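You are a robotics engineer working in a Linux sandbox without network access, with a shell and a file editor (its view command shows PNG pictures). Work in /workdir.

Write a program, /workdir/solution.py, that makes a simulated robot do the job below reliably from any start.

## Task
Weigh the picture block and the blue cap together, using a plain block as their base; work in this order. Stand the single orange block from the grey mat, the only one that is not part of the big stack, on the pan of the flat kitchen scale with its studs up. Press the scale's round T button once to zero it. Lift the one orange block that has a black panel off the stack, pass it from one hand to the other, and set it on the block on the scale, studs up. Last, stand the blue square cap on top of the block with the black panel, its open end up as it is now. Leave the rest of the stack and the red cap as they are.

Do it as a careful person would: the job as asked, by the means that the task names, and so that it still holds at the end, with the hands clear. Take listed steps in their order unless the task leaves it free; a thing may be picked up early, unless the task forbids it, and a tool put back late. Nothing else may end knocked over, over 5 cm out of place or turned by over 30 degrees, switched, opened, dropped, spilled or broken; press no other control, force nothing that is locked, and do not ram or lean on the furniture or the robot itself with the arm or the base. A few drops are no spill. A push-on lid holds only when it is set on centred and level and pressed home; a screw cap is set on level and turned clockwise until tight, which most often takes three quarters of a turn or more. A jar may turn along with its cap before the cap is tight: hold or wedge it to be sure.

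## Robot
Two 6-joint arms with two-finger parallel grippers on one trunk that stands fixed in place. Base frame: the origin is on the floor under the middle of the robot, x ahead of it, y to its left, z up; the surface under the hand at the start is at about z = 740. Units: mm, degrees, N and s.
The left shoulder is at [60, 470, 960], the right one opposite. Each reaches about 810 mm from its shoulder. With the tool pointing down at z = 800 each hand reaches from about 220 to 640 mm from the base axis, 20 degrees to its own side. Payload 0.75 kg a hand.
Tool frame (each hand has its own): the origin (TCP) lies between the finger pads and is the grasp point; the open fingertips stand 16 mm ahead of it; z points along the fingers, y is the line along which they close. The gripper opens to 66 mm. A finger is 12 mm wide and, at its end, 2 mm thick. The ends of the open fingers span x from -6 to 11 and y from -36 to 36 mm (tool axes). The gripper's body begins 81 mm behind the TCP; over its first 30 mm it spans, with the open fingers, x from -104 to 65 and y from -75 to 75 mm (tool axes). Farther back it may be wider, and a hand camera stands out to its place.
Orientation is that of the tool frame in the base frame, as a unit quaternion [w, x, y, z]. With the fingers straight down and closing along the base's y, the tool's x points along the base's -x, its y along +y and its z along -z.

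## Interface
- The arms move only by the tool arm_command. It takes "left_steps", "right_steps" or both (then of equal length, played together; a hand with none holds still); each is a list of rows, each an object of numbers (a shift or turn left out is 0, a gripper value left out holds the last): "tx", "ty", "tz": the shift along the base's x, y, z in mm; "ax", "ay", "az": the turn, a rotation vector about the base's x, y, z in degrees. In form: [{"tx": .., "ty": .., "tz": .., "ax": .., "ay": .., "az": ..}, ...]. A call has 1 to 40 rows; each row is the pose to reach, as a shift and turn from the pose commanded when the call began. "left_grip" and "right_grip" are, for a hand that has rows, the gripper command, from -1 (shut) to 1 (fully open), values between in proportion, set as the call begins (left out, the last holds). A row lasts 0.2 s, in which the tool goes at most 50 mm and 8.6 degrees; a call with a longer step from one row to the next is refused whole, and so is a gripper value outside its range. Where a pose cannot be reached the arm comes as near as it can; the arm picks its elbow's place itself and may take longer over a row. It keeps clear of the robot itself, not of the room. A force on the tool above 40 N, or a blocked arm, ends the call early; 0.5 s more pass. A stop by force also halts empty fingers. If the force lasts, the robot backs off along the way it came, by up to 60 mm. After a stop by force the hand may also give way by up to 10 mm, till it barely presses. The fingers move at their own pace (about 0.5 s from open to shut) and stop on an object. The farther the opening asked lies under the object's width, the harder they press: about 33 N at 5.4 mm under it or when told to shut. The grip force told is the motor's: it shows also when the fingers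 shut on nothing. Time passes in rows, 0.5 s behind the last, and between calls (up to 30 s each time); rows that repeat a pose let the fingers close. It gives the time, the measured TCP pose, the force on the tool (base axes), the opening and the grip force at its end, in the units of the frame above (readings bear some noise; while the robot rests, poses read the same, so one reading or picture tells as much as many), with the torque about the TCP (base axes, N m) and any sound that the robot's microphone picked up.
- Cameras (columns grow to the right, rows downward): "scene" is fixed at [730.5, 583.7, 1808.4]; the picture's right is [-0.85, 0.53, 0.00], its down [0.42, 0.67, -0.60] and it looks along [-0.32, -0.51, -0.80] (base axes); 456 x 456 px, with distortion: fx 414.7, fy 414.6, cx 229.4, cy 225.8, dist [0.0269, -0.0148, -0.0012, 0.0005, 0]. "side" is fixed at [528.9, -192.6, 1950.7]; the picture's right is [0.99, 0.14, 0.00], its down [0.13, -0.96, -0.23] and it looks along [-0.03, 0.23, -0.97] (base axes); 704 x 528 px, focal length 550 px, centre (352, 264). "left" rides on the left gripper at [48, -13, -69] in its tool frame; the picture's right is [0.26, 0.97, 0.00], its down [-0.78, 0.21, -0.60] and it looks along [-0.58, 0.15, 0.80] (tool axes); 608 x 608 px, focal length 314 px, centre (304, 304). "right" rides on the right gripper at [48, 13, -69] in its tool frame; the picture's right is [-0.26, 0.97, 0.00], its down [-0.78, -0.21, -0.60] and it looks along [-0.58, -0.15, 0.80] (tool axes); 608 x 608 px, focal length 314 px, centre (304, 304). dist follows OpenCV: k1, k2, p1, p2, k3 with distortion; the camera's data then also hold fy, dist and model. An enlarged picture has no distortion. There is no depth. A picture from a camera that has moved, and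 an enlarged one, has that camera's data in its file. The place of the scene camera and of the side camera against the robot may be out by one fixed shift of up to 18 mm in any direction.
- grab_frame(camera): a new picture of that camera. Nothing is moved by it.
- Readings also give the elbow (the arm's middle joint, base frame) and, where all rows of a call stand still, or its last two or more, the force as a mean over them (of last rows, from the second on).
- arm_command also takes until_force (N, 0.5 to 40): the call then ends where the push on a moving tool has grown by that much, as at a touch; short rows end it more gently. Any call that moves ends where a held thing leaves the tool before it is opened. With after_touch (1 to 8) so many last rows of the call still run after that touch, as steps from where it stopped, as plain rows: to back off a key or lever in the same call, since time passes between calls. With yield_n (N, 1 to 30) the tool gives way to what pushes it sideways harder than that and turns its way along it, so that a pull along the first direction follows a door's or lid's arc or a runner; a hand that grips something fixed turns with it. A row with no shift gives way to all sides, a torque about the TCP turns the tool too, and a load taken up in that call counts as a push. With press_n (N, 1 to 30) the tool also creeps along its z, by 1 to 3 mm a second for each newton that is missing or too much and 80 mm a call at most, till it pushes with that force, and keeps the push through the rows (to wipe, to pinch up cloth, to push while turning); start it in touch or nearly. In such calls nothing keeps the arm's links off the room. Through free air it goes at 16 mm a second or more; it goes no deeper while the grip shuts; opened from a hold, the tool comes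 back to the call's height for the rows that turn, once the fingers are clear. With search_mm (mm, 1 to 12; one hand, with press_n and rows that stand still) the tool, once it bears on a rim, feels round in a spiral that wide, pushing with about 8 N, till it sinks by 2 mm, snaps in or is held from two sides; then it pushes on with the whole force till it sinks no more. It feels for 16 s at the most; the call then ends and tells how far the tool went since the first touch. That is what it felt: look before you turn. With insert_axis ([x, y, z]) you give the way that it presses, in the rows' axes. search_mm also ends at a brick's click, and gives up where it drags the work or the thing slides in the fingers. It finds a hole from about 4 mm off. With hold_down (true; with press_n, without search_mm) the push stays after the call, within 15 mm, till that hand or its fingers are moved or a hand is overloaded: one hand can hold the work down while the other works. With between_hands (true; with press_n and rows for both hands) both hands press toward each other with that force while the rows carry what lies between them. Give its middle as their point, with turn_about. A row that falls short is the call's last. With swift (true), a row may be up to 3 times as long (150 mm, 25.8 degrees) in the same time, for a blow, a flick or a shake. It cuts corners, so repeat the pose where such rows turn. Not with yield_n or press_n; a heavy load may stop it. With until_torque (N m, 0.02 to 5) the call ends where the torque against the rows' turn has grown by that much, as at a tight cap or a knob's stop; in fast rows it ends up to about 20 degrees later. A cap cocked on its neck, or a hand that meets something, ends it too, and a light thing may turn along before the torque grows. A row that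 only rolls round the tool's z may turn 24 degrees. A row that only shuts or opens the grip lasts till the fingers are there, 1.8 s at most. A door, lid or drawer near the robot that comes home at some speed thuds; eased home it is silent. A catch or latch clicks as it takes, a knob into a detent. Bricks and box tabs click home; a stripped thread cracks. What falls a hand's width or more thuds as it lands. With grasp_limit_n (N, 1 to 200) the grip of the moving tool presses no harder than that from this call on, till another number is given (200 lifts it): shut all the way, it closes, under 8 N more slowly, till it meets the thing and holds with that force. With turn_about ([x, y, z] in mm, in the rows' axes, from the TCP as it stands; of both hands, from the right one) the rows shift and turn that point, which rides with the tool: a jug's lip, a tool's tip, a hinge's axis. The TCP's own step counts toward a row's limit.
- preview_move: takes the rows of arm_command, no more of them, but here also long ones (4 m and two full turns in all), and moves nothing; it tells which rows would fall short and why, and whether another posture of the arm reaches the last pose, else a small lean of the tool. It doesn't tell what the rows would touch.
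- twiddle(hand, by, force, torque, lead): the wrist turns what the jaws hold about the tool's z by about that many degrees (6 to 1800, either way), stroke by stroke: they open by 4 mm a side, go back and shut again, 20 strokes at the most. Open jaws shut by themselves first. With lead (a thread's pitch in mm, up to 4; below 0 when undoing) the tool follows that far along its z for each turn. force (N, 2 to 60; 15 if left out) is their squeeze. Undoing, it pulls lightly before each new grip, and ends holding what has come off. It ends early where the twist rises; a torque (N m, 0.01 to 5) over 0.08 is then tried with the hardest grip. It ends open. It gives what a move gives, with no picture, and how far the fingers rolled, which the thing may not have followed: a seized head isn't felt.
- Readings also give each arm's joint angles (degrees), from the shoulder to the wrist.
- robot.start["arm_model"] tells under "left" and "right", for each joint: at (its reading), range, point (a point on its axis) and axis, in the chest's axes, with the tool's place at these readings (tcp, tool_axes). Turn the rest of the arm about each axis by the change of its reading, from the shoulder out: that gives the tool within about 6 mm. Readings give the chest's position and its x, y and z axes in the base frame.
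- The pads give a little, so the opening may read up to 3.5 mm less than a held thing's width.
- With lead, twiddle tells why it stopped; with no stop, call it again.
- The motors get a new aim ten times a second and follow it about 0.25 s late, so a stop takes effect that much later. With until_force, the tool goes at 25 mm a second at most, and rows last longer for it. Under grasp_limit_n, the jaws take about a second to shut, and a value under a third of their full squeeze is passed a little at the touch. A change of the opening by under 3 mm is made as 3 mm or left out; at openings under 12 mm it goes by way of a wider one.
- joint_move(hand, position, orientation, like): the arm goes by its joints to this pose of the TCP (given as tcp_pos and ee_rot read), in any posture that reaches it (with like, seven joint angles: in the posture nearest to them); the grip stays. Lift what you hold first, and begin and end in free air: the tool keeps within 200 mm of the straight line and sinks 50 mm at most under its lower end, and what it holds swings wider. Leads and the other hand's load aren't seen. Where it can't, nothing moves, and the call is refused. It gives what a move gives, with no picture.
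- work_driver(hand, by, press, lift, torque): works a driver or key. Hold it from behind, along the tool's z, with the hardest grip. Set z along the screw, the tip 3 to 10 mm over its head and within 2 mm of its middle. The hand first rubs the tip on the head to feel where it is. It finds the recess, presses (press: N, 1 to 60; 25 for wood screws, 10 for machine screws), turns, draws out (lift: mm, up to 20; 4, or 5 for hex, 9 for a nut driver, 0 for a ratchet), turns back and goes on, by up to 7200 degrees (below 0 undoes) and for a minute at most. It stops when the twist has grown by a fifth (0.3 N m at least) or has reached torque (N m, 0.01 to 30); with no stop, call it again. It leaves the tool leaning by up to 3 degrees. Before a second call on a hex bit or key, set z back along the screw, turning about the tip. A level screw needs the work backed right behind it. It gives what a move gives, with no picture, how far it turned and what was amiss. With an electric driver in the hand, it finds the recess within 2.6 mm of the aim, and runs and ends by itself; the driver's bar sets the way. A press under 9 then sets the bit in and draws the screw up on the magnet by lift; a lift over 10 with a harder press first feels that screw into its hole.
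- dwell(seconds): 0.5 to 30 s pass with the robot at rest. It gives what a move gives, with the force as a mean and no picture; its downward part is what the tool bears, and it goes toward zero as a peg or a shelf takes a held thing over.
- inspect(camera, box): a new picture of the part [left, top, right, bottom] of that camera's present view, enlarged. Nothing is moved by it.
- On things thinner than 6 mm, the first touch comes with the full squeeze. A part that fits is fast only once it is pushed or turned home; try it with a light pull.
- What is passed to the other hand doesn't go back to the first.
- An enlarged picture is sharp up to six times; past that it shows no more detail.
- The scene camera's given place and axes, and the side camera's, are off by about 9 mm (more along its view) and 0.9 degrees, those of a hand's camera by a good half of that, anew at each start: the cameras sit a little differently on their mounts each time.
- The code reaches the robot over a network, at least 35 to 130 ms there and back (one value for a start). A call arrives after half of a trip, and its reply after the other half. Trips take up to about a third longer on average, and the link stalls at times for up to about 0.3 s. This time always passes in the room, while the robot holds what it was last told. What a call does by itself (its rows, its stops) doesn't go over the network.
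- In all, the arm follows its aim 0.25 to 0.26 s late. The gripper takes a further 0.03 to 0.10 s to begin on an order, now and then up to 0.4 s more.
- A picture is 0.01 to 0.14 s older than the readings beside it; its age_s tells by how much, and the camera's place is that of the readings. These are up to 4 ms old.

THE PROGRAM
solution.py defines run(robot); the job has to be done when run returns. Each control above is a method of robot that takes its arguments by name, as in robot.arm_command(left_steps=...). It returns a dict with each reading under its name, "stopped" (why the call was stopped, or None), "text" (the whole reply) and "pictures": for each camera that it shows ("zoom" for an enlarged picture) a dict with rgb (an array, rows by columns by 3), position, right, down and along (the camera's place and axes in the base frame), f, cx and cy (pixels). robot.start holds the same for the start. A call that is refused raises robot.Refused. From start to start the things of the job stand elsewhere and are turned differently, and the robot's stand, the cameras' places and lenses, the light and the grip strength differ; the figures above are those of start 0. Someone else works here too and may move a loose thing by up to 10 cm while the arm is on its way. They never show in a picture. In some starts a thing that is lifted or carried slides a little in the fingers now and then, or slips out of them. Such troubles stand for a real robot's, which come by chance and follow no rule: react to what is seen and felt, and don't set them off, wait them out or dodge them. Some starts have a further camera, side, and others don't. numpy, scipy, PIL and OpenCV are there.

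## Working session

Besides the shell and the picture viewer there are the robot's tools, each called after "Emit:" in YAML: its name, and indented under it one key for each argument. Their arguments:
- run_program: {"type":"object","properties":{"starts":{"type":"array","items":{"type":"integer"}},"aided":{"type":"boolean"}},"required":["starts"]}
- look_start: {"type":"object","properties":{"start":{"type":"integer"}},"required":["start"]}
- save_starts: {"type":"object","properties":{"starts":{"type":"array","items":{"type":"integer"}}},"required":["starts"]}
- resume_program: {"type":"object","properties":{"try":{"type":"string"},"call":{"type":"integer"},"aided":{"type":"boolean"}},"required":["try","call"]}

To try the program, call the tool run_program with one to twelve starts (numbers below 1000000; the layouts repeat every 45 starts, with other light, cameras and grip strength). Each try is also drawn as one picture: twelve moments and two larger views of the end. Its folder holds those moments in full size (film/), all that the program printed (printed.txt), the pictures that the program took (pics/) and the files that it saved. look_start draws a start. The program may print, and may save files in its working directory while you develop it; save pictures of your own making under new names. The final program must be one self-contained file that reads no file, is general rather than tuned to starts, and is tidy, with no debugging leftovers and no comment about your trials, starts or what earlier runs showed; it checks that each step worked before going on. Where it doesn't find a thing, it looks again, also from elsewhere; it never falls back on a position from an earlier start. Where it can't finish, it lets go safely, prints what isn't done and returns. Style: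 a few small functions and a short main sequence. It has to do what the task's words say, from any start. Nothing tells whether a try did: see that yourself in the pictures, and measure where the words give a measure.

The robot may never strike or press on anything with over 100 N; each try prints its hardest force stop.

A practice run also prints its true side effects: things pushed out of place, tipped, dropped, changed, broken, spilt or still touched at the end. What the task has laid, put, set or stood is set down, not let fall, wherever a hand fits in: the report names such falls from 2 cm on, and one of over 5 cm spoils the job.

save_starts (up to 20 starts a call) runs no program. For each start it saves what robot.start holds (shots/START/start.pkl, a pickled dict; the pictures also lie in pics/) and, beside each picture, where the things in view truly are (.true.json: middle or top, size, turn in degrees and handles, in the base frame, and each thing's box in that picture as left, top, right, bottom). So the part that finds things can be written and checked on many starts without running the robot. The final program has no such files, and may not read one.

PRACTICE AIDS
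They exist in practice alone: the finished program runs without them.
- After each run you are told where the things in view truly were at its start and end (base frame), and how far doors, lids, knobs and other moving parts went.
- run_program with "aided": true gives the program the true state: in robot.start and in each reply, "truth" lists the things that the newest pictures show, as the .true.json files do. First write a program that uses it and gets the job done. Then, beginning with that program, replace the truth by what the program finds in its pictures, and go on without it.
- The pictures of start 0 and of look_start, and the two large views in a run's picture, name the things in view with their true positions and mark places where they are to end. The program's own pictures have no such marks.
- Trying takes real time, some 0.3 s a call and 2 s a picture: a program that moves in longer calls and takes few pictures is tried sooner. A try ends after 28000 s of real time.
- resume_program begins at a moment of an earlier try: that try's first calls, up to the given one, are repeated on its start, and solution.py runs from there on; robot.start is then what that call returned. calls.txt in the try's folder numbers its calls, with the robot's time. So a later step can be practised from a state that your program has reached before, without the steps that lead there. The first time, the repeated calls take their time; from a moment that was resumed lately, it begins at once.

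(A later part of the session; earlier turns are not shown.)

```bash
cd /workdir && ls && wc -l src/*.py && cat src/h_steps.py
```

```text
dev.py
e1.py
e2.py
e3.py
e4.py
e5.py
e6.py
e7.py
e8.py
e9.py
ed.py
fin.py
final_v1.py
force.txt
last.sh
log.txt
mc0.pkl
mc1.pkl
mk.sh
mont.py
o1.txt
o2.txt
ov.sh
pick.py
pics
rc.py
rect.py
runs
shots
solution.py
src
src_bak1
src_bak2
src_bak3
src_bak4
st.py
start0
t1.py
t10.py
t11.py
t12.py
t13.py
t14.py
t15.py
t16.py
t17.py
t18.py
t19.py
t2.py
t20.py
t21.py
t22.py
t23.py
t24.py
t25.py
t26.py
t27.py
t28.py
t29.py
t3.py
t30.py
t31.py
t32.py
t33.py
t34.py
t35.py
t36.py
t37.py
t38.py
t39.py
t4.py
t5.py
t6.py
t7.py
t7b.py
t8.py
t9.py
t9b.py
tab.py
tab2.py
u.py
v
x1.py
x10.py
x2.py
x3.py
x4.py
x5.py
x6.py
x7.py
x8.py
x9.py
x_d1.py
x_dev.py
x_drop.py
x_e1.py
x_e2.py
x_lib.py
x_none.py
x_noside.py
   74 src/a_geom.py
  136 src/b_shapes.py
  242 src/c_vision.py
  110 src/d_kin.py
  169 src/e_arm.py
  294 src/f_cell.py
  324 src/g_plan.py
  325 src/h_steps.py
 1674 total
# ---------------------------------------------------------------- handling things

STUD_GRIP = 52.0


def reach(cell, plan, things):
    """Brings the hand to just before a pose on the first of the things, looking twice on the way."""
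    if not plan.arm:
        raise Setback(f"no hand can get at the {things[0].name}")
    arm = plan.arm
    cell.tried.append(things[0].T @ plan.grasp)
    cell.travel(arm, plan.start)
    for span, tolerance in ((30, 2), (12, 1)):
        sight(cell, arm, things, span)
        arm.settle(approach(things[0].T @ plan.grasp)[1], tolerance)


def take(cell, plan, thing, *landmarks):
    """Grips a thing as planned."""
    arm = plan.arm
    note("plan", thing, plan.cost, arm and arm.hand, plan.start, arm and plan.goal[:3, 3], bool(plan.sequel))
    reach(cell, plan, [thing, *landmarks])
    arm.settle(thing.T @ plan.grasp, 1.5, mm=10)
    if gap(arm.T, thing.T @ plan.grasp)[0] > 8:
        raise Setback(f"the {arm.hand} hand does not get to the {thing.name}")
    if thing is not cell.cap:
        arm.glide(shift(z=-3 if cell.other(arm).held else -6) @ thing.T @ plan.grasp, mm=6)
    hold = inv(arm.T) @ thing.T
    arm.open(0.0)
    note("gripped", arm.width, arm.reading("grasp_force"), step_between(thing.T @ plan.grasp, arm.T))
    if abs(arm.width - (7 if thing is cell.cap else STUD_GRIP)) > 4:
        thing.doubt = 0.2
        raise Setback(f"the fingers missed the {thing.name}")
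    arm.held, arm.hold, arm.held_width, thing.doubt = thing, hold, arm.width, 0.0


def lift(arm):
    """Lifts the held thing straight up until the readings show it free."""
    arm.held.haunts.append(arm.held.T)
    arm.settle(arm.held.hover @ arm.T, 8, mm=8)


def carry_path(cell, arm, end):
    path = way_across(cell, arm, arm.held, inv(arm.hold), arm.q, arm.held.T, end)[1]
    if path is None:
        raise Setback(f"there is no way to carry the {arm.held.name}")
    note("carry", path[0], path[-1], np.abs(path[:, 4]).min(), "z", (links_at(arm.hand, path)[1] @ arm.error @ arm.hold)[::len(path) // 7 + 1, 2, 3].astype(int) - 740)
    return sweep(*path, degrees=(3, 3, 4, 7, 4, 7))


def carry(cell, arm, end):
    """Carries the held thing to a pose; well short of it, and not high up, a look shows how the thing hangs."""
    path = carry_path(cell, arm, end)
    off = (links_at(arm.hand, path)[1] @ arm.error @ arm.hold)[:, :3, 3] - end[:3, 3]
    halts = np.flatnonzero((norm(off[:, :2], axis=1) > LENGTH + 35) & (off[:, 2] < 60) & (np.abs(path[:, 4]) > 20))
    arm.follow(path[:halts.max(initial=0) + 1])
    with suppress(Setback):
        watch(cell, arm.held, [], None, arm)
        near_truth(cell.robot, arm.held)
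    arm.follow(carry_path(cell, arm, end))


def release(arm):
    """Opens the hand and backs it out the way it came in."""
    arm.open()
    afar, near, _ = approach(arm.T)
    arm.settle(near, 15)
    arm.glide(afar)


def post_witness(cell, arm, point, landmarks):
    """Brings a free hand to where its camera sees a point."""
    plan = plan_witness(cell, arm, point)
    note("witness", plan.cost, plan.start)
    if plan.arm:
        cell.travel(arm, plan.start)
        with suppress(Setback):
            sight(cell, arm, landmarks, 30)
    return plan.arm


def line_up(cell, arm, target, supports, witness, tolerance=1.5):
    """Moves the held thing until it is seen at the target."""
    thing = arm.held
    for _ in range(4):
        watch(cell, thing, supports, witness, arm)
        near_truth(cell.robot, thing)
        distance, angle = gap(thing.T, target)
        if distance < 1.7 * tolerance and angle < tolerance:
            return
        arm.settle(target @ inv(arm.hold))


def lower(cell, arm, goal, supports, witness):
    """Lowers the held thing until it is seen to sit; if it is caught on top of studs, it is lined up anew."""
    thing, height = arm.held, np.inf
    for _ in range(3):
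        if height > STUD_TOP - BODY - 3:
            line_up(cell, arm, shift(z=38 if thing is cell.picture else 25) @ goal, supports, witness)
        for depth in range(5, 24, 6):
            arm.glide(shift(z=-depth) @ goal @ inv(arm.hold), mm=6)
            note("down", step_between(goal, thing.T), arm.reading("wrist_force"))
            if thing.T[2, 3] > goal[2, 3] - depth + 3:
                break
        watch(cell, thing, supports, witness, arm)
        near_truth(cell.robot, thing)
        height = thing.T[2, 3] - goal[2, 3]
        if height < (12 if witness else 20):
            return
    raise Setback(f"the {thing.name} does not sit down")


def set_down(cell, arm, goal, supports):
    """Carries the held thing to its goal and lets go once it is seen to stand there."""
    thing = arm.held
    thing.haunts.append(goal)
    cell.tried.append(goal @ inv(arm.hold))
    carry(cell, arm, thing.hover @ goal)
    witness = post_witness(cell, cell.other(arm), goal[:3, 3], supports) if supports else None
    lower(cell, arm, goal, supports, witness)
    arm.glide(shift(z=3) @ arm.T)
    release(arm)
    thing.T = upright((*thing.T[:2, 3], goal[2, 3]), yaw_of(thing.T))
    watch(cell, thing, supports, witness)
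    near_truth(cell.robot, thing)
    cell.park(cell.other(arm))
    cell.park(arm)
    watch(cell, thing, supports)
    near_truth(cell.robot, thing)


def stands_at(cell, thing, goals):
    """Whether a thing was set down at one of its goals; having fallen there does not count."""
    return thing in cell.loose_things() and not thing.doubt and any(max(gap(T, thing.T)) < 10 for T in goals[0])


def bring_home(cell, arm, thing, goals, supports, limit):
    """Sets the held thing on a goal or, if that costs too much with this hold, aside; later holds may cost more."""
    plan = plan_delivery(cell, arm, goals) if arm.held is thing else Plan()
    note("delivery", plan.cost)
    if plan.cost < limit + 6 * cell.new_holds:
        set_down(cell, arm, plan.goal, supports)
    else:
        cell.new_holds += 1
        put_aside(cell, arm)


def move(cell, arms, thing, grasps, goals, supports):
    """Moves a thing to one of its goals, by way of the table if no one hand reaches both places."""
    for _ in range(7):
        if stands_at(cell, thing, goals):
            return
        holder = next((arm for arm in (cell.left, cell.right) if arm.held), None)
        if holder:
            bring_home(cell, holder, thing, goals, supports, 13 if len(arms) > 1 else 25)
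        else:
            plan = plan_relay(cell, arms, thing, grasps, goals)
            take(cell, plan, thing)
            lift(plan.arm)
            if plan.sequel:
                set_down(cell, plan.arm, plan.goal, [])
    raise Setback(f"the {thing.name} does not stand where it should")


def put_aside(cell, arm):
    """Sets what a hand holds on a free spot of the table."""
    spots = free_spots(cell, arm.held)
    plan = plan_delivery(cell, arm, (spots, norm(spots[:, :3, 3] - arm.held.T[:3, 3], axis=1) / 100))
    if not plan.arm:
        raise Setback(f"there is no room for the {arm.held.name}")
    set_down(cell, arm, plan.goal, [])


def bring_near(cell, arm, thing):
    """The other hand moves a block on the table to where this hand takes it with ease."""
    spots, (grasps, costs) = free_spots(cell, thing), block_grasps()
    ease = (costs + least_strain(arm, spots[:, None] @ grasps)).min(1)
    best = np.argsort(ease)[:60]
    move(cell, [cell.other(arm)], thing, (grasps, costs), (spots[best], 2 * ease[best]), [])


def back_off(cell):
    """Takes both hands clear of things after a setback; what they hold stays in them."""
    for arm in sorted((cell.left, cell.right), key=lambda arm: arm.held is not None):
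        if arm.held:
            if clearance(apply(arm.held.T, bulk(arm.held)), 0, cell.things(arm.held)) < 25:
                arm.glide(shift(z=30) @ arm.T, mm=10)
        elif np.abs(arm.q - REST).max() > 10:
            arm.open()
            if cell.room(arm, arm.q, gripper_hull(OPEN), cell.things()) < 35:
                release(arm)
            cell.park(arm)


# ---------------------------------------------------------------- the job

def base_stands(cell):
    on_pan = gap(cell.scale.T @ shift(*PAN), cell.base.T)[0] < 40
    return on_pan and (cell.zeroed or stands_at(cell, cell.base, base_goals(cell)))


def stand_base(cell):
    supports = [thing for thing in (cell.scale, cell.red_cap) if thing.T is not None]
    move(cell, [cell.left, cell.right], cell.base, block_grasps(), base_goals(cell), supports)


def press_button(cell, arm, tool):
    """Presses a little deeper each time until a click is heard, then once more to be sure, and backs off."""
    clicks = cell.clicks
    arm.settle(shift(z=16) @ tool, mm=10)
    arm.glide(shift(z=6) @ tool, mm=5)
    for _ in range(8):
        cell.zeroed = cell.clicks > clicks
        note("press", step_between(tool, arm.T), arm.reading("wrist_force"), cell.zeroed)
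        arm.glide(shift(z=-3) @ arm.T, mm=5)
        if cell.zeroed:
            break
    cell.zeroed = cell.clicks > clicks
    arm.glide(shift(z=20) @ arm.T, *approach(tool)[1::-1])


def zero_scale(cell):
    plan = plan_press(cell)
    note("plan", plan.cost, plan.start)
    if plan.arm:
        plan.arm.open(0.0)
    reach(cell, plan, [cell.scale])
    press_button(cell, plan.arm, cell.scale.T @ plan.grasp)
    if shows_weight(cell, sight(cell, plan.arm, [cell.scale])):
        cell.zeroed = False
    cell.park(plan.arm)
    plan.arm.open()
    if not cell.zeroed:
        raise Setback("the scale is not zeroed")


def picture_goals(cell):
    return columns((cell.base.T @ upright((0, 0, BODY), yaw), 0) for yaw in (0, 180))


def pass_picture(cell):
    """The left hand lifts the picture block and the right hand takes it over."""
    left, thing, goals = cell.left, cell.picture, picture_goals(cell)[0]
    offer = Plan() if cell.right.held else plan_offer(cell, goals)
    if offer.cost > 25 and not left.held and not in_stack(cell, thing):
        bring_near(cell, left, thing)
        offer = plan_offer(cell, goals)
    if not left.held:
        take(cell, offer, thing, *[cell.stack] * in_stack(cell, thing))
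        lift(left)
    elif not offer.arm:
        put_aside(cell, left)
        raise Setback("the left hand needs another hold on the picture block")
    carry(cell, left, offer.goal)
    line_up(cell, left, offer.goal, [], None, 4)
    take(cell, plan_taking(cell, thing.T, inv(left.hold), goals), thing)
    cell.passed = True
    release(left)
    cell.park(left)


def picture_stands(cell):
    return stands_at(cell, cell.picture, picture_goals(cell))


def stand_picture(cell):
    if not cell.passed:
        pass_picture(cell)
    move(cell, [cell.right], cell.picture, block_grasps(), picture_goals(cell), [cell.base, cell.scale])


def cap_goals(cell):
    return columns((cell.picture.T @ upright((0, 0, STUD_TOP), yaw), 0) for yaw in range(0, 360, 15))


def cap_stands(cell):
    return stands_at(cell, cell.cap, cap_goals(cell))


def stand_cap(cell):
    supports = [cell.picture, cell.base, cell.scale]
    move(cell, [cell.left, cell.right], cell.cap, cap_grasps(), cap_goals(cell), supports)


def let_go(cell):
    """Ends safely: what a hand still holds goes to a free spot, or else straight down until it touches."""
    for arm in (cell.left, cell.right):
        with suppress(Setback, cell.robot.Refused):
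            if arm.held:
                put_aside(cell, arm)
        with suppress(Setback, cell.robot.Refused):
            if arm.held:
                depths = np.linspace(0, TABLE - arm.held.T[2, 3] - 5, 40)
                arm.command([(0, 0, z, 0, 0, 0) for z in depths], until_force=15)
        arm.held = None
    with suppress(Setback, cell.robot.Refused):
        back_off(cell)


Step = namedtuple("Step", "name is_done work")
JOB = [Step("standing the plain block on the scale", base_stands, stand_base),
       Step("zeroing the scale", lambda cell: cell.zeroed, zero_scale),
       Step("passing the picture block on to the plain block", picture_stands, stand_picture),
       Step("standing the blue cap on top", cap_stands, stand_cap)]
ROUNDS = 18


def run(robot):
    """Clears the hands, looks, and works on the first step that is not done, until all are."""
    cell, undone = Cell(robot), JOB
    CELL[0] = cell
    for _ in range(ROUNDS):
        try:
            back_off(cell)
            survey(cell)
            undone = list(dropwhile(lambda step: step.is_done(cell), JOB))
            if not undone:
                return
            note("STEP", undone[0].name)
            undone[0].work(cell)
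        except (Setback, robot.Refused) as setback:
            note("SETBACK", setback, true_brief(cell.robot))
            print("Setback:", setback)
    let_go(cell)
    print("Not done:", "; ".join(step.name for step in undone))
```

```bash
cd /workdir && cat src/g_plan.py
```

```text
# ---------------------------------------------------------------- planning

HALF_TURN = upright((0, 0, 0), 180)
SAG = 0.1
Plan = namedtuple("Plan", "cost arm grasp start goal sequel", defaults=(np.inf, None, None, None, None, None))


def tip_at(point, heading, lean, roll):
    return aimed(point, heading, lean, roll) @ shift(*-FINGERTIP)


def block_grasps():
    """Tool poses on a block's studs, and their costs: fingers that close along the block hold it more rigidly."""
    grasps = []
    for end, roll in product((-1, 1), (0, 180)):
        for lean, cost in ((70, 1.5), (55, 2.8), (40, 4.5)):
            tool = tip_at((end * (STUD_X - 9), 0, BODY + 10), 90 + 90 * end, lean, roll)
            grasps.append((tool, cost if roll else cost + 1.5))
        for heading, lean in product((-90, 90), (0, 15, 30, 45, 60)):
            tool = tip_at((end * STUD_X, 0, BODY + 9), heading, lean, roll)
            grasps.append((tool, (lean / 60) ** 2 * (1 if roll else 2)))
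    return columns(grasps)


def cap_grasps():
    """Tool poses that pinch one of the cap's walls, and their costs; leaning fingers keep clear of the next wall."""
    grasps = []
    for wall, side, roll in product(range(0, 360, 90), (-1, 1), (0, 180)):
        for lean, ahead, depth in ((0, 0, 22), (15, 4, 22), (30, 14, 20), (45, 23, 15)):
            tool = tip_at(((CAP_SIDE - CAP_WALL) / 2, side * ahead, CAP_HEIGHT - depth), side * 90, lean, roll)
            grasps.append((upright((0, 0, 0), wall) @ tool, (lean / 42) ** 4 + (lean / 60) * (1 if roll else 1.3)))
    return columns(grasps)


def columns(rows):
    return tuple(map(np.array, zip(*rows)))


def approach(tool):
    """Where the hand looks from afar, where it looks again, and the tool pose itself."""
    return [shift(z=up) @ tool @ shift(z=-back) for up, back in ((30, 105), (22, 28), (0, 0))]


def in_stack(cell, thing):
    return bool(gap(thing.T, cell.stack.T)[0] < 20)


def drawn_out(cell, T):
    """A pose itself or, over the picture block's place in the stack, one that is clear of the block behind."""
    over_stack = norm(T[:2, 3] - cell.stack.T[:2, 3]) < 40
    return cell.picture.hover @ cell.stack.T @ shift(y=-45) if over_stack else T


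def strain(q, swinging=False):
    """The cost of postures near the end of the reach, near joint limits or, on a straight line, with a flat wrist."""
    elbow, wrist = q[..., 2], np.abs(q[..., 4])
    cost = (32 / (elbow - 20).clip(1e-3)) ** 2 + (50 - elbow).clip(0) / 2 + (8 / (leeway(q) - 1).clip(1e-3)) ** 2
    return cost + np.logical_not(swinging) * np.where(wrist < 3, 200, (13 / wrist.clip(6.5)) ** 3)


def least_strain(arm, tools):
    """About the least that it costs to be at each tool pose and a little above it."""
    costs = np.maximum(*(strain(joints_at(arm.hand, shift(z=up) @ tools)) for up in (0, 35)))
    return costs.min(1).reshape(np.shape(tools)[:-2])


def crowding(room):
    return (14 / room) ** 2 if room > 1 else np.inf


def path_cost(cell, arm, path, hull, things, other=None, swinging=False):
    cost = strain(path, swinging).max()
    if cost > 100 or np.abs(np.diff(path, axis=0)).max(initial=0) > 25:
        return np.inf
    return cost + crowding(cell.room(arm, path, hull, things, other))


def best_of(plans):
    return min(plans, key=lambda plan: plan.cost, default=Plan())


def cheapest(bounds, evaluate, tries=300):
    """The best plan that `evaluate` gives for an index; `bounds` holds the least that each can cost.

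    The longer the search takes, the more a further plan has to promise."""
    best = Plan()
    for count, flat in enumerate(np.argsort(bounds, axis=None)[:tries]):
        if bounds.flat[flat] + count / 50 >= min(0.85 * best.cost, 200):
            break
        best = best_of([best, evaluate(*np.unravel_index(flat, bounds.shape))])
    return best


def tries_near(cell, tool, within):
    return sum(max(gap(tool, T)) < within for T in cell.tried)


def ways_in(cell, arm, tool, things, other=None, width=OPEN):
    """Cost and joint path of the approach to a tool pose, for each posture that makes it."""
    afar, *closer = approach(tool)
    failed = 2 * tries_near(cell, tool, 12)
    paths = [arm.line(q, *closer) for q in arm.postures(afar)]
    ways = [(failed + path_cost(cell, arm, path, gripper_hull(width), things, other), path) for path in paths]
    return [way for way in ways if way[0] < np.inf]


def routes(cell, start, end):
    """Poses that lead away from a start, and the pose from which to come to an end: the lowest routes first."""
    if gap(start, cell.stack.T)[0] < 120:
        beside = start @ shift(y=-100)
        yield [beside, shift(z=-150) @ beside], end
    for extra in (-np.inf, 0, 45, 90, 140):
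        level = max(start[2, 3], end[2, 3]) + extra
        up, over = (shift(z=max(level - T[2, 3], 0)) @ T for T in (start, end))
        yield [up], over


def fall_risk(poses, start, end):
    """The cost of carrying a thing higher than it has to be."""
    return max(np.mean(poses, 0)[2, 3] - min(end[2, 3], (start + end)[2, 3] / 2) - 20, 0) / 35


def way_across(cell, arm, thing, grasp, q, start, end):
    """Cost and joint path of a carry that keeps as low as is safe; its middle leg is a line or a swing."""
    start, load = drawn_out(cell, start), bulk(thing)
    load[load[:, 2] < 1, 2] = -SAG * np.ptp(load[:, 0])
    load = apply(inv(grasp), load)
    hull, best = np.vstack([gripper_hull(OPEN), np.c_[load, np.zeros(len(load))]]), (100, None)
    free = len(arm.line(q, start @ grasp)) + 1
    for away, over in routes(cell, start, end):
        least = fall_risk([away[-1], over], start, end) + max(0.8, strain(arm.postures(over @ grasp), True).min())
        if least > best[0]:
            continue
        first = arm.line(q, *np.array([start, *away]) @ grasp)
        swings = [sweep(first[-1], goal) for goal in arm.postures(over @ grasp)]
        for swinging, middle in zip((False, True, True), [arm.line(first[-1], over @ grasp), *swings]):
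            poses = links_at(arm.hand, middle)[1] @ arm.error @ inv(grasp)
            cost = fall_risk(poses, start, end) + swinging * (1 + (tilt_of(poses).max() / 20) ** 2)
            if cost + strain(middle[1:], swinging).max() < best[0]:
                legs = first, middle[1:-1], arm.line(middle[-1], end @ grasp)
                path, swung = np.vstack(legs), np.repeat([False, swinging, False], [len(leg) for leg in legs])
                cost += path_cost(cell, arm, path[free:], hull, cell.things(thing), REST, swung[free:])
                best = (cost, path) if cost < best[0] else best
    return best


def delivery_cost(cell, arm, thing, grasp, q, start, goal):
    """The cost of carrying a thing from a free pose, setting it down at its goal and backing off."""
    cost, path = way_across(cell, arm, thing, grasp, q, start, thing.hover @ goal)
    if path is None:
        return np.inf
    path = arm.line(path[-1], *approach(goal @ grasp)[::-1])
    failed = 3 * tries_near(cell, goal @ grasp, 30)
    return failed + cost / 2 + path_cost(cell, arm, path, gripper_hull(OPEN), cell.things(thing), REST)


def plan_move(cell, arms, thing, grasps, goals, start, other=None):
    """The best hand, grasp and goal for moving a thing; grasps and goals come with costs of their own."""
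    (grasps, grasp_costs), (goals, goal_costs) = grasps, goals
    own = np.add.outer(grasp_costs, goal_costs)
    bounds = np.array([own + least_strain(arm, start @ grasps)[:, None]
                       + 1.5 * least_strain(arm, goals @ grasps[:, None]) + 0.5 for arm in arms])

    def deliver(arm, g, cost, path, k):
        cost += delivery_cost(cell, arm, thing, grasps[g], path[-1], thing.hover @ start, goals[k])
        return Plan(own[g, k] + cost, arm, grasps[g], path[0], goals[k])

    def evaluate(a, g):
        return best_of(cheapest(bounds[a, g] + cost, partial(deliver, arms[a], g, cost, path), 6)
                       for cost, path in ways_in(cell, arms[a], start @ grasps[g], cell.things(thing), other))

    return cheapest(bounds.min(-1), evaluate)


def plan_delivery(cell, arm, goals):
    """The best goal for the thing that a hand holds."""
    (goals, costs), grasp = goals, inv(arm.hold)

    def evaluate(k):
        cost = delivery_cost(cell, arm, arm.held, grasp, arm.q, arm.held.T, goals[k])
        return Plan(costs[k] + cost, arm, goal=goals[k])

    return cheapest(costs + 1.5 * least_strain(arm, goals @ grasp), evaluate, 30)


def plan_relay(cell, arms, thing, grasps, goals):
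    """Like plan_move, but by way of a free spot on the table where that is much easier."""
    direct = plan_move(cell, arms, thing, grasps, goals, thing.T)
    if direct.cost < 7:
        return direct
    spots = free_spots(cell, thing)
    first, second = (np.min([grasps[1] + least_strain(arm, spots[:, None] @ grasps[0])
                             + (costs[:, None] + least_strain(arm, ends[:, None] @ grasps[0])).min(0)
                             for arm in arms], axis=(0, 2)) for ends, costs in ((thing.T[None], np.zeros(1)), goals))

    def evaluate(k):
        there = plan_move(cell, arms, thing, grasps, (spots[k:k + 1], [0]), thing.T)
        on = plan_move(cell, arms, thing, grasps, goals, spots[k]) if there.arm else there
        return there._replace(cost=3 + there.cost / 2 + on.cost, sequel=on)

    return best_of([direct, cheapest(3 + first / 2 + second, evaluate, 8)])


def free_spots(cell, thing):
    """Poses where a thing has room and stands wholly on the table, which ends short of the robot's stand."""
    edge = cell.stack.T[0, 3] - STACK_FROM_EDGE
    spots = [upright((x, y, TABLE), yaw) for x, y, yaw in
             product(np.arange(max(250, edge + 75), 600, 75), range(-360, 100, 40), range(0, 360, 30))]
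    return np.array([T for T in spots if apply(T, thing.shape.corners[0])[:, 0].min() > edge + 15
                     and room_at(cell, thing, T) > 35])


def press_options(cell):
    """Ways to press the T button with shut fingers, the easiest first, each with the balls that the hand sweeps."""
    tools, own = columns((tip_at(BUTTON, heading, lean, roll), (lean / 35) ** 2) for heading, lean, roll in
                         product(range(-120, 121, 30), (5, 15, 25, 35), range(0, 360, 30)))
    things, hull, options = cell.things(cell.scale, cell.base), gripper_hull(0.0), []
    for arm in (cell.left, cell.right):
        costs = own + least_strain(arm, cell.scale.T @ tools)
        for tool, cost in zip(tools[costs < 4], costs[costs < 4]):
            balls = np.vstack([apply(T, hull[:, :3]) for T in approach(cell.scale.T @ tool)]), np.tile(hull[:, 3], 3)
            options.append((Plan(cost + crowding(clearance(*balls, things)), arm, tool), balls))
    return sorted(options, key=lambda option: option[0].cost)


def press_costs(cell, options, base_pose, spare=np.inf):
    """The options' costs beside the plain block, which must not be touched while the scale is zeroed.

    Options that can't come within `spare` of the best are left out."""
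    block, costs = Thing("block", cell.base.shape, base_pose, margin=8), []
    for plan, balls in options:
        if plan.cost > min(costs, default=np.inf) + spare:
            break
        costs.append(plan.cost + crowding(clearance(*balls, [block])))
    return np.array(costs)


def plan_press(cell):
    """The best hand and tool pose for the T button."""
    options = press_options(cell)
    costs = press_costs(cell, options, cell.base.T)

    def evaluate(k):
        plan = options[k][0]
        ways = ways_in(cell, plan.arm, cell.scale.T @ plan.grasp, cell.things(cell.scale), width=0.0)
        return best_of(plan._replace(cost=costs[k] + cost, start=path[0]) for cost, path in ways)

    return cheapest(costs, evaluate)


def topping_cost(cell, foot):
    """About what it costs to stand the cap on a tower with this foot: with one hand, or else by way of the table."""
    grasps, costs = cap_grasps()
    tools = np.array([foot @ upright((0, 0, BODY + STUD_TOP), yaw) @ grasps for yaw in range(0, 360, 30)])
    return min(np.min(costs + least_strain(arm, cell.cap.T @ grasps) + 1.5 * least_strain(arm, tools), initial=10)
               for arm in (cell.left, cell.right))


def base_goals(cell):
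    """Poses of the plain block on the pan, costed by how well the button and the block's top can then be reached."""
    (grasps, grasp_costs), options, goals = block_grasps(), press_options(cell), []
    for x, y in product((0, 10, 18), (-26, -13, 0, 13)):
        foot = cell.scale.T @ shift(*PAN) @ shift(x, y)
        spot_cost = (x / 20) ** 2 + (y / 15) ** 2 + topping_cost(cell, foot)
        for yaw in range(70, 131, 10):
            T = foot @ upright((0, 0, 0), yaw)
            cost = spot_cost + ((yaw - 90) / 40) ** 2 + crowding(room_at(cell, cell.base, T, cell.scale))
            cost += press_costs(cell, options, T, -0.2).min(initial=50)
            cost += (grasp_costs + least_strain(cell.right, T @ shift(z=BODY + 35) @ grasps)).min()
            goals += [(T, cost), (T @ HALF_TURN, cost)]
    goals, costs = columns(goals)
    return goals, costs - costs.min(initial=100)


def plan_offer(cell, goals):
    """The left hand's plan to hold out the picture block where the right hand can best take it on."""
    left, right, thing, (grasps, costs) = cell.left, cell.right, cell.picture, block_grasps()
    spots, own = columns((upright((x, y, z), yaw), (z - 805) / 35 + (x < 450)) for x, y, z, yaw in
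                         product((400, 470, 540), range(-190, 51, 80), (805, 850, 900), (-15, -30, -45, -75)))
    onward = costs + 1.5 * least_strain(right, goals[:, None] @ grasps).min(0)
    taking = (onward + least_strain(right, spots[:, None] @ grasps))[:, grasps[:, 0, 3] > 0].min(1)
    if left.held:
        grasps, costs = inv(left.hold)[None], np.zeros(1)
    spots = spots[:, None] @ np.where(grasps[:, :1, 3:] > 0, HALF_TURN, np.eye(4))
    own = own[:, None] + costs
    bounds = own + taking[:, None] + least_strain(left, spots @ grasps) + 2
    bounds += 0 if left.held else least_strain(left, thing.T @ grasps)

    @cache
    def picks(g):
        others = cell.things(thing, cell.stack)
        return [(0, [left.q])] if left.held else ways_in(cell, left, thing.T @ grasps[g], others)

    def offer(s, g, cost, way):
        start = thing.T if left.held else thing.hover @ thing.T
        across, path = way_across(cell, left, thing, grasps[g], way[-1], start, spots[s, g])
        onward = plan_taking(cell, spots[s, g], grasps[g], goals, path[-1]).cost if across < 20 else np.inf
        return Plan(own[s, g] + cost + across + onward, left, grasps[g], way[0], spots[s, g])

    return cheapest(bounds, lambda s, g: best_of(offer(s, g, *pick) for pick in picks(g)), 100)


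def plan_taking(cell, spot, offered, goals, giver=None):
    """The right hand's plan to take the picture block by its free stud and to set it down."""
    grasps, costs = block_grasps()
    free = grasps[:, 0, 3] * offered[0, 3] < 0
    return plan_move(cell, [cell.right], cell.picture, (grasps[free], costs[free]), (goals, np.zeros(len(goals))),
                     spot, giver)


def plan_witness(cell, arm, point):
    """A posture from which a free hand's camera has a clear view of a point."""
    tools, own = columns((aimed(point, heading, lean, 180) @ shift(x=85, z=-distance), (90 - lean) / 30)
                         for heading, lean, distance in product(range(-150, 151, 15), (45, 60, 75, 90), (200, 260)))
    hull = np.vstack([gripper_hull(OPEN), [(20, 0, 40, 25), (0, 0, 70, 25)]])
    postures = joints_at(arm.hand, tools)

    def evaluate(k, branch):
        q = postures[k, branch]
        return Plan(own[k] + strain(q) + 9 * crowding(cell.room(arm, q, hull, cell.things())), arm, start=q)

    return cheapest(own[:, None] + strain(postures), evaluate)
```

```bash
cd /workdir && cat src/d_kin.py src/e_arm.py
```

```text
# ---------------------------------------------------------------- kinematics and clearance

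SHOULDER = {"left": np.array([60, 470, 960.0]), "right": np.array([60, -470, 960.0])}
UPPER_ARM, FOREARM, HAND, CRANK = 305.9, 300.0, 199.7, 11.25
LOWEST, HIGHEST = np.array([(-175, -104, 18, -175, -105, -175), (175, 70, 178, 175, 126, 175)])
FINGERTIP = np.array([4.5, 0, 16])
OPEN = 66.0


def links_at(hand, q):
    """Elbow positions and tool poses for rows of joint angles."""
    q = np.atleast_2d(q)
    upper, lower = (rot("ZY", np.c_[q[:, 0], q[:, 1] + pitch]) for pitch in (CRANK, q[:, 2]))
    elbow, T = SHOULDER[hand] + UPPER_ARM * upper[..., 2], np.tile(np.eye(4), (len(q), 1, 1))
    T[:, :3, :3] = lower @ rot("ZYZ", q[:, 3:])
    T[:, :3, 3] = elbow + FOREARM * lower[..., 2] + HAND * T[:, :3, 2]
    return elbow, T


def joints_at(hand, poses):
    """Both sets of joint angles for each tool pose; out of reach, the arm is stretched straight."""
    T = np.reshape(poses, (-1, 4, 4))
    wrist = T[:, :3, 3] - HAND * T[:, :3, 2] - SHOULDER[hand]
    span, azimuth = norm(wrist, axis=1), np.arctan2(wrist[:, 1], wrist[:, 0])
    pitch = np.arccos(wrist[:, 2] / span)
    rise, fall = (np.arccos(np.clip((a * a + span ** 2 - b * b) / (2 * a * span), -1, 1))
                  for a, b in ((UPPER_ARM, FOREARM), (FOREARM, UPPER_ARM)))
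    M = rot("ZY", np.degrees(np.c_[azimuth, pitch + fall])).transpose(0, 2, 1) @ T[:, :3, :3]
    q = np.degrees(np.c_[azimuth, pitch - rise, rise + fall, np.arctan2(M[:, 1, 2], M[:, 0, 2]),
                         np.arccos(M[:, 2, 2].clip(-1, 1)), np.arctan2(M[:, 2, 1], -M[:, 2, 0])])
    q += (0, -CRANK, CRANK, 0, 0, 0)
    return np.stack([q, (q * (1, 1, 1, 1, -1, 1) + (180, 180, 180, 0, 180, 0)) % 360 - 180], 1)


def leeway(q):
    """Degrees left to the nearest joint limit."""
    return np.minimum(q - LOWEST, HIGHEST - q).min(-1)


def straight(*poses, mm=20.0, degrees=4.0):
    """Poses at short intervals along straight lines through the given ones."""
    line = [poses[0]]
    for A, B in zip(poses, poses[1:]):
        step = step_between(A, B)
        count = int(max(norm(step[:3]) / mm, norm(step[3:]) / degrees)) + 1
        line += [stepped(A, step * k / count) for k in range(1, count + 1)]
    return line


def trace(hand, poses, q):
    """Joint angles along the poses, going on from q without a flip of the wrist."""
    path = []
    for pair in joints_at(hand, poses):
        pair = q + (pair - q + 180) % 360 - 180
        q = pair[np.abs(pair - q).sum(1).argmin()]
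        path.append(q)


def sweep(*postures, degrees=3.0):
    """Joint angles at short intervals through the given postures."""
    legs = [np.linspace(a, b, int((np.abs(b - a) / degrees).max()) + 2)[1:] for a, b in zip(postures, postures[1:])]
    return np.vstack([postures[0]] + legs)


@cache
def gripper_hull(width):
    """Balls (x, y, z, radius) that outline the gripper in the tool frame."""
    sections = [(16, -0.4, 9.3, 0, 2), (-5, -8, 13.5, 2, 10), (-30, -17, 19, 4, 22), (-50, -26, 31, 6, 24)]
    fingers = [(x, side * (width / 2 + y), z, 0.5) for z, *edges in sections
               for x, y, side in product(edges[:2], edges[2:], (-1, 1))]
    rail = product((-14, 14), np.linspace(-63, 63, 5), [-96], [16])
    cameras = [(55, -13, -77, 12), (55, 13, -77, 12), (-55, 0, -118, 18), (-88, 0, -114, 27)]
    return np.array([*fingers, *rail, *cameras, *product([0], [0], (-140, -170, -200), [42])])


def arm_balls(hand, q, hull):
    """The balls of a hull and of the forearm in the base frame, for rows of joint angles."""
    elbow, T = links_at(hand, q)
    wrist = T[:, :3, 3] - HAND * T[:, :3, 2]
    forearm = np.linspace(elbow, wrist, 6, endpoint=False, axis=1)
    centres = np.concatenate([hull[:, :3] @ T[:, :3, :3].transpose(0, 2, 1) + T[:, None, :3, 3], forearm], 1)
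    return centres.reshape(-1, 3), np.tile(np.r_[hull[:, 3], [40] * 6], len(T))


def bulk(thing):
    """Points spread through a thing's main box, in its frame."""
    corners = thing.shape.corners[0]
    return np.array(list(product(*(np.linspace(a, b, int((b - a) / 35) + 2)
                                   for a, b in zip(corners.min(0), corners.max(0))))))


def clearance(centres, radii, things, enough=40.0):
    """The least distance from balls to the table and the things, up to `enough`.

    The fingers, whose balls have a radius of a half, keep half of a thing's margin; mere points keep none."""
    radii = np.broadcast_to(radii, len(centres))
    least = min(enough, (centres[:, 2] - radii).min() - TABLE)
    for thing in things:
        local, sizes = apply(inv(thing.T), centres), radii + thing.margin * np.minimum(radii, 1)
        for planes, corners in zip(thing.shape.planes, thing.shape.corners):
            beyond = np.maximum(corners.min(0) - local, local - corners.max(0))
            near = beyond.max(1) < sizes + least
            if near.any():
                depth = (local[near] @ planes[:, :3].T - planes[:, 3]).max(1)
                outside = norm(beyond[near].clip(0), axis=1)
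                least = min(least, (np.where(outside > 0, np.maximum(depth, outside), depth) - sizes[near]).min())
    return least


# ---------------------------------------------------------------- an arm

FRICTION = np.array([0.17, 1.0, 0.38, 0.25, 0.33, 0.25])
ROW_KEYS = ("tx", "ty", "tz", "ax", "ay", "az")


class Setback(Exception):
    """Something did not go as planned."""


class Arm:
    """One arm. Its true tool pose is the pose that is read, times an error that its camera measures."""

    def __init__(self, cell, hand):
        self.cell, self.hand = cell, hand
        self.signs = np.array([-1, 1, 1, -1, 1, -1]) if hand == "left" else np.ones(6)
        self.error, self.lead = np.eye(4), np.zeros(6)
        self.held, self.hold, self.held_width = None, None, 0.0
        self.mount, self.mount_share = None, -1.0
        self.find_mount(cell.robot.start["pictures"][hand])

    def reading(self, name):
        return self.cell.readings[f"{self.hand}_{name}"]

    @property
    def read_pose(self):
        w, x, y, z = self.reading("ee_rot")
        return pose(self.reading("tcp_pos"), Rotation.from_quat([x, y, z, w]).as_matrix())

    @property
    def T(self):
        return self.read_pose @ self.error

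    @property
    def width(self):
        return self.reading("gripper_width")

    @property
    def q(self):
        q = np.delete(self.reading("joint angles"), 2) * self.signs
        exact = trace(self.hand, [self.read_pose], q)[0]
        return exact if np.abs(exact - q).max() < 5 else q

    def check(self, reply):
        """Takes in the reply to a move; it is a setback if the load was lost or the move was stopped."""
        self.cell.readings, stopped = reply, reply["stopped"]
        self.cell.clicks += "click" in reply["text"]
        if self.held:
            self.held.T = self.T @ self.hold
            if self.width < 0.6 * self.held_width or "left the tool" in (stopped or ""):
                lost, self.held = self.held, None
                note("lost", lost, lost.T[:3, 3], self.width, self.held_width, stopped)
                lost.T, lost.doubt = lost.haunts[-1], 0.1
                raise Setback(f"the {lost.name} slipped out of the {self.hand} hand")
        if stopped:
            self.lead = np.zeros(6)
            raise Setback(f"the {self.hand} arm was stopped: {stopped}")

    def command(self, steps, **options):
        rows = [dict(zip(ROW_KEYS, map(float, step))) for step in steps]
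        self.check(self.cell.robot.arm_command(**{f"{self.hand}_steps": rows}, **options))

    def swing(self, q, splits=2):
        """Goes to a posture by the joints, in shorter moves if the robot finds no way at once."""
        T = links_at(self.hand, q)[1][0]
        turn, like = np.roll(Rotation.from_matrix(T[:3, :3]).as_quat(), 1), np.insert(q * self.signs, 2, 0)
        try:
            self.check(self.cell.robot.joint_move(hand=self.hand, position=T[:3, 3].tolist(),
                                                  orientation=turn.tolist(), like=like.tolist()))
        except self.cell.robot.Refused:
            note("REFUSED", self.hand, splits, self.q, q)
            if not splits:
                raise
            for part in (0.35 * self.q + 0.65 * q, q):
                self.swing(part, splits - 1)
        self.lead = np.clip(q - self.q, -FRICTION, FRICTION)

    def play(self, path):
        """Plays joint angles as rows, each joint led by as much as its friction holds it back."""
        aims = [path[0] + self.lead]
        for before, q in zip(path, path[1:]):
            self.lead = np.clip(self.lead + 6 * (q - before), -FRICTION, FRICTION)
            aims.append(q + self.lead)
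        poses = straight(*links_at(self.hand, aims)[1], mm=45, degrees=8)
        for first in range(0, len(poses) - 1, 40):
            self.command([step_between(poses[first], T) for T in poses[first + 1:first + 41]])
        distance, angle = gap(self.read_pose, links_at(self.hand, path[-1])[1][0])
        if distance > 35 or angle > 12:
            raise Setback(f"the {self.hand} arm fell short by {distance:.0f} mm and {angle:.0f} degrees")

    def follow(self, path):
        """Follows joint angles; rows can't take the wrist through its flat posture, so there the joints swing."""
        flat = np.flatnonzero(np.abs(path[:, 4]) < 12)
        if len(flat) and path[0, 4] * path[-1, 4] < 0:
            self.play(path[:flat[0] + 1])
            self.swing(path[flat[-1]])
            path = np.vstack([self.q, path[flat[-1]:]])
        self.play(path)

    def postures(self, T):
        """Both sets of joint angles for a true tool pose."""
        return joints_at(self.hand, T @ inv(self.error))[0]

    def line(self, q, *poses, mm=30.0):
        """Joint angles that take the tool from a posture straight through true poses."""
        read = [links_at(self.hand, q)[1][0]] + [T @ inv(self.error) for T in poses]
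        return trace(self.hand, straight(*read, mm=mm, degrees=mm / 5), q)

    def balls(self, path, hull):
        return arm_balls(self.hand, path, np.c_[apply(self.error, hull[:, :3]), hull[:, 3]])

    def glide(self, *poses, mm=20.0):
        self.play(self.line(self.q, *poses, mm=mm))

    def settle(self, T, tolerance=1.0, mm=20.0):
        """Goes straight to a true pose and corrects until the readings agree with it; blocked, it eases off."""
        stalls = 0
        for _ in range(5):
            before, (distance, angle) = self.T, gap(self.T, T)
            if distance < tolerance and angle < tolerance:
                return
            self.glide(T, mm=mm)
            stalls += distance > 5 and gap(before, self.T)[0] < distance / 4
            if stalls == 2:
                note("BLOCKED", self.hand, distance, step_between(self.T, T), self.reading("wrist_force"))
                way = unit(T[:3, 3] - self.T[:3, 3])
                self.glide(pose(-way * np.clip(-way @ self.reading("wrist_force") - 8, 0, 30)) @ self.T, mm=mm)
                return

    def open(self, width=OPEN):
        self.held = None
        self.command([np.zeros(6)], **{f"{self.hand}_grip": 2 * width / OPEN - 1})

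    def view(self):
        """A picture from the hand's camera, placed by where it sees the fingers."""
        picture = self.cell.robot.grab_frame(camera=self.hand)["pictures"][self.hand]
        if self.width > OPEN - 2 and self.mount_share < 0.9:
            self.find_mount(picture)
        view = View(picture, self.hand)
        view.T = self.T @ self.mount
        fingers = gripper_hull(self.width)[:32, :3]
        for side in (-1, 1):
            view.hide(apply(self.T, fingers[side * fingers[:, 1] >= self.width / 2]), 1.0)
        self.cell.other(self).hide_from(view)
        return view

    def place_by(self, view):
        """Takes the tool's true pose from its camera's fitted view."""
        self.error = inv(self.read_pose) @ view.T @ inv(self.mount)

    def hide_from(self, view):
        """Leaves this arm's fingers, gripper, forearm and upper arm out of a view."""
        centres, radii = self.balls(self.q, gripper_hull(self.width))
        for part in (slice(42), slice(32, -6), slice(-7, None)):
            view.hide(centres[part], radii[part] + 5)
        view.hide(np.array([centres[-6], SHOULDER[self.hand]]), 45.0)

    def find_mount(self, picture):
        """Finds the camera's true place on the hand from the outline of the open fingers."""
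        view = View(picture, self.hand)
        given, view.T = inv(self.read_pose) @ view.T, np.eye(4)
        shape = finger_shape(OPEN, given)
        for start in np.vstack([np.zeros(3)] + [size * np.eye(3) for size in (5, -5, 10, -10)]):
            fingers = Thing("fingers", shape, shift(*start))
            share = fit([fingers], [view], {fingers: [4, 4, 4, 0.35, 0.35, 0.35]}, reach=8)[0][0]
            if share > self.mount_share:
                self.mount, self.mount_share = given @ inv(fingers.T), share
```

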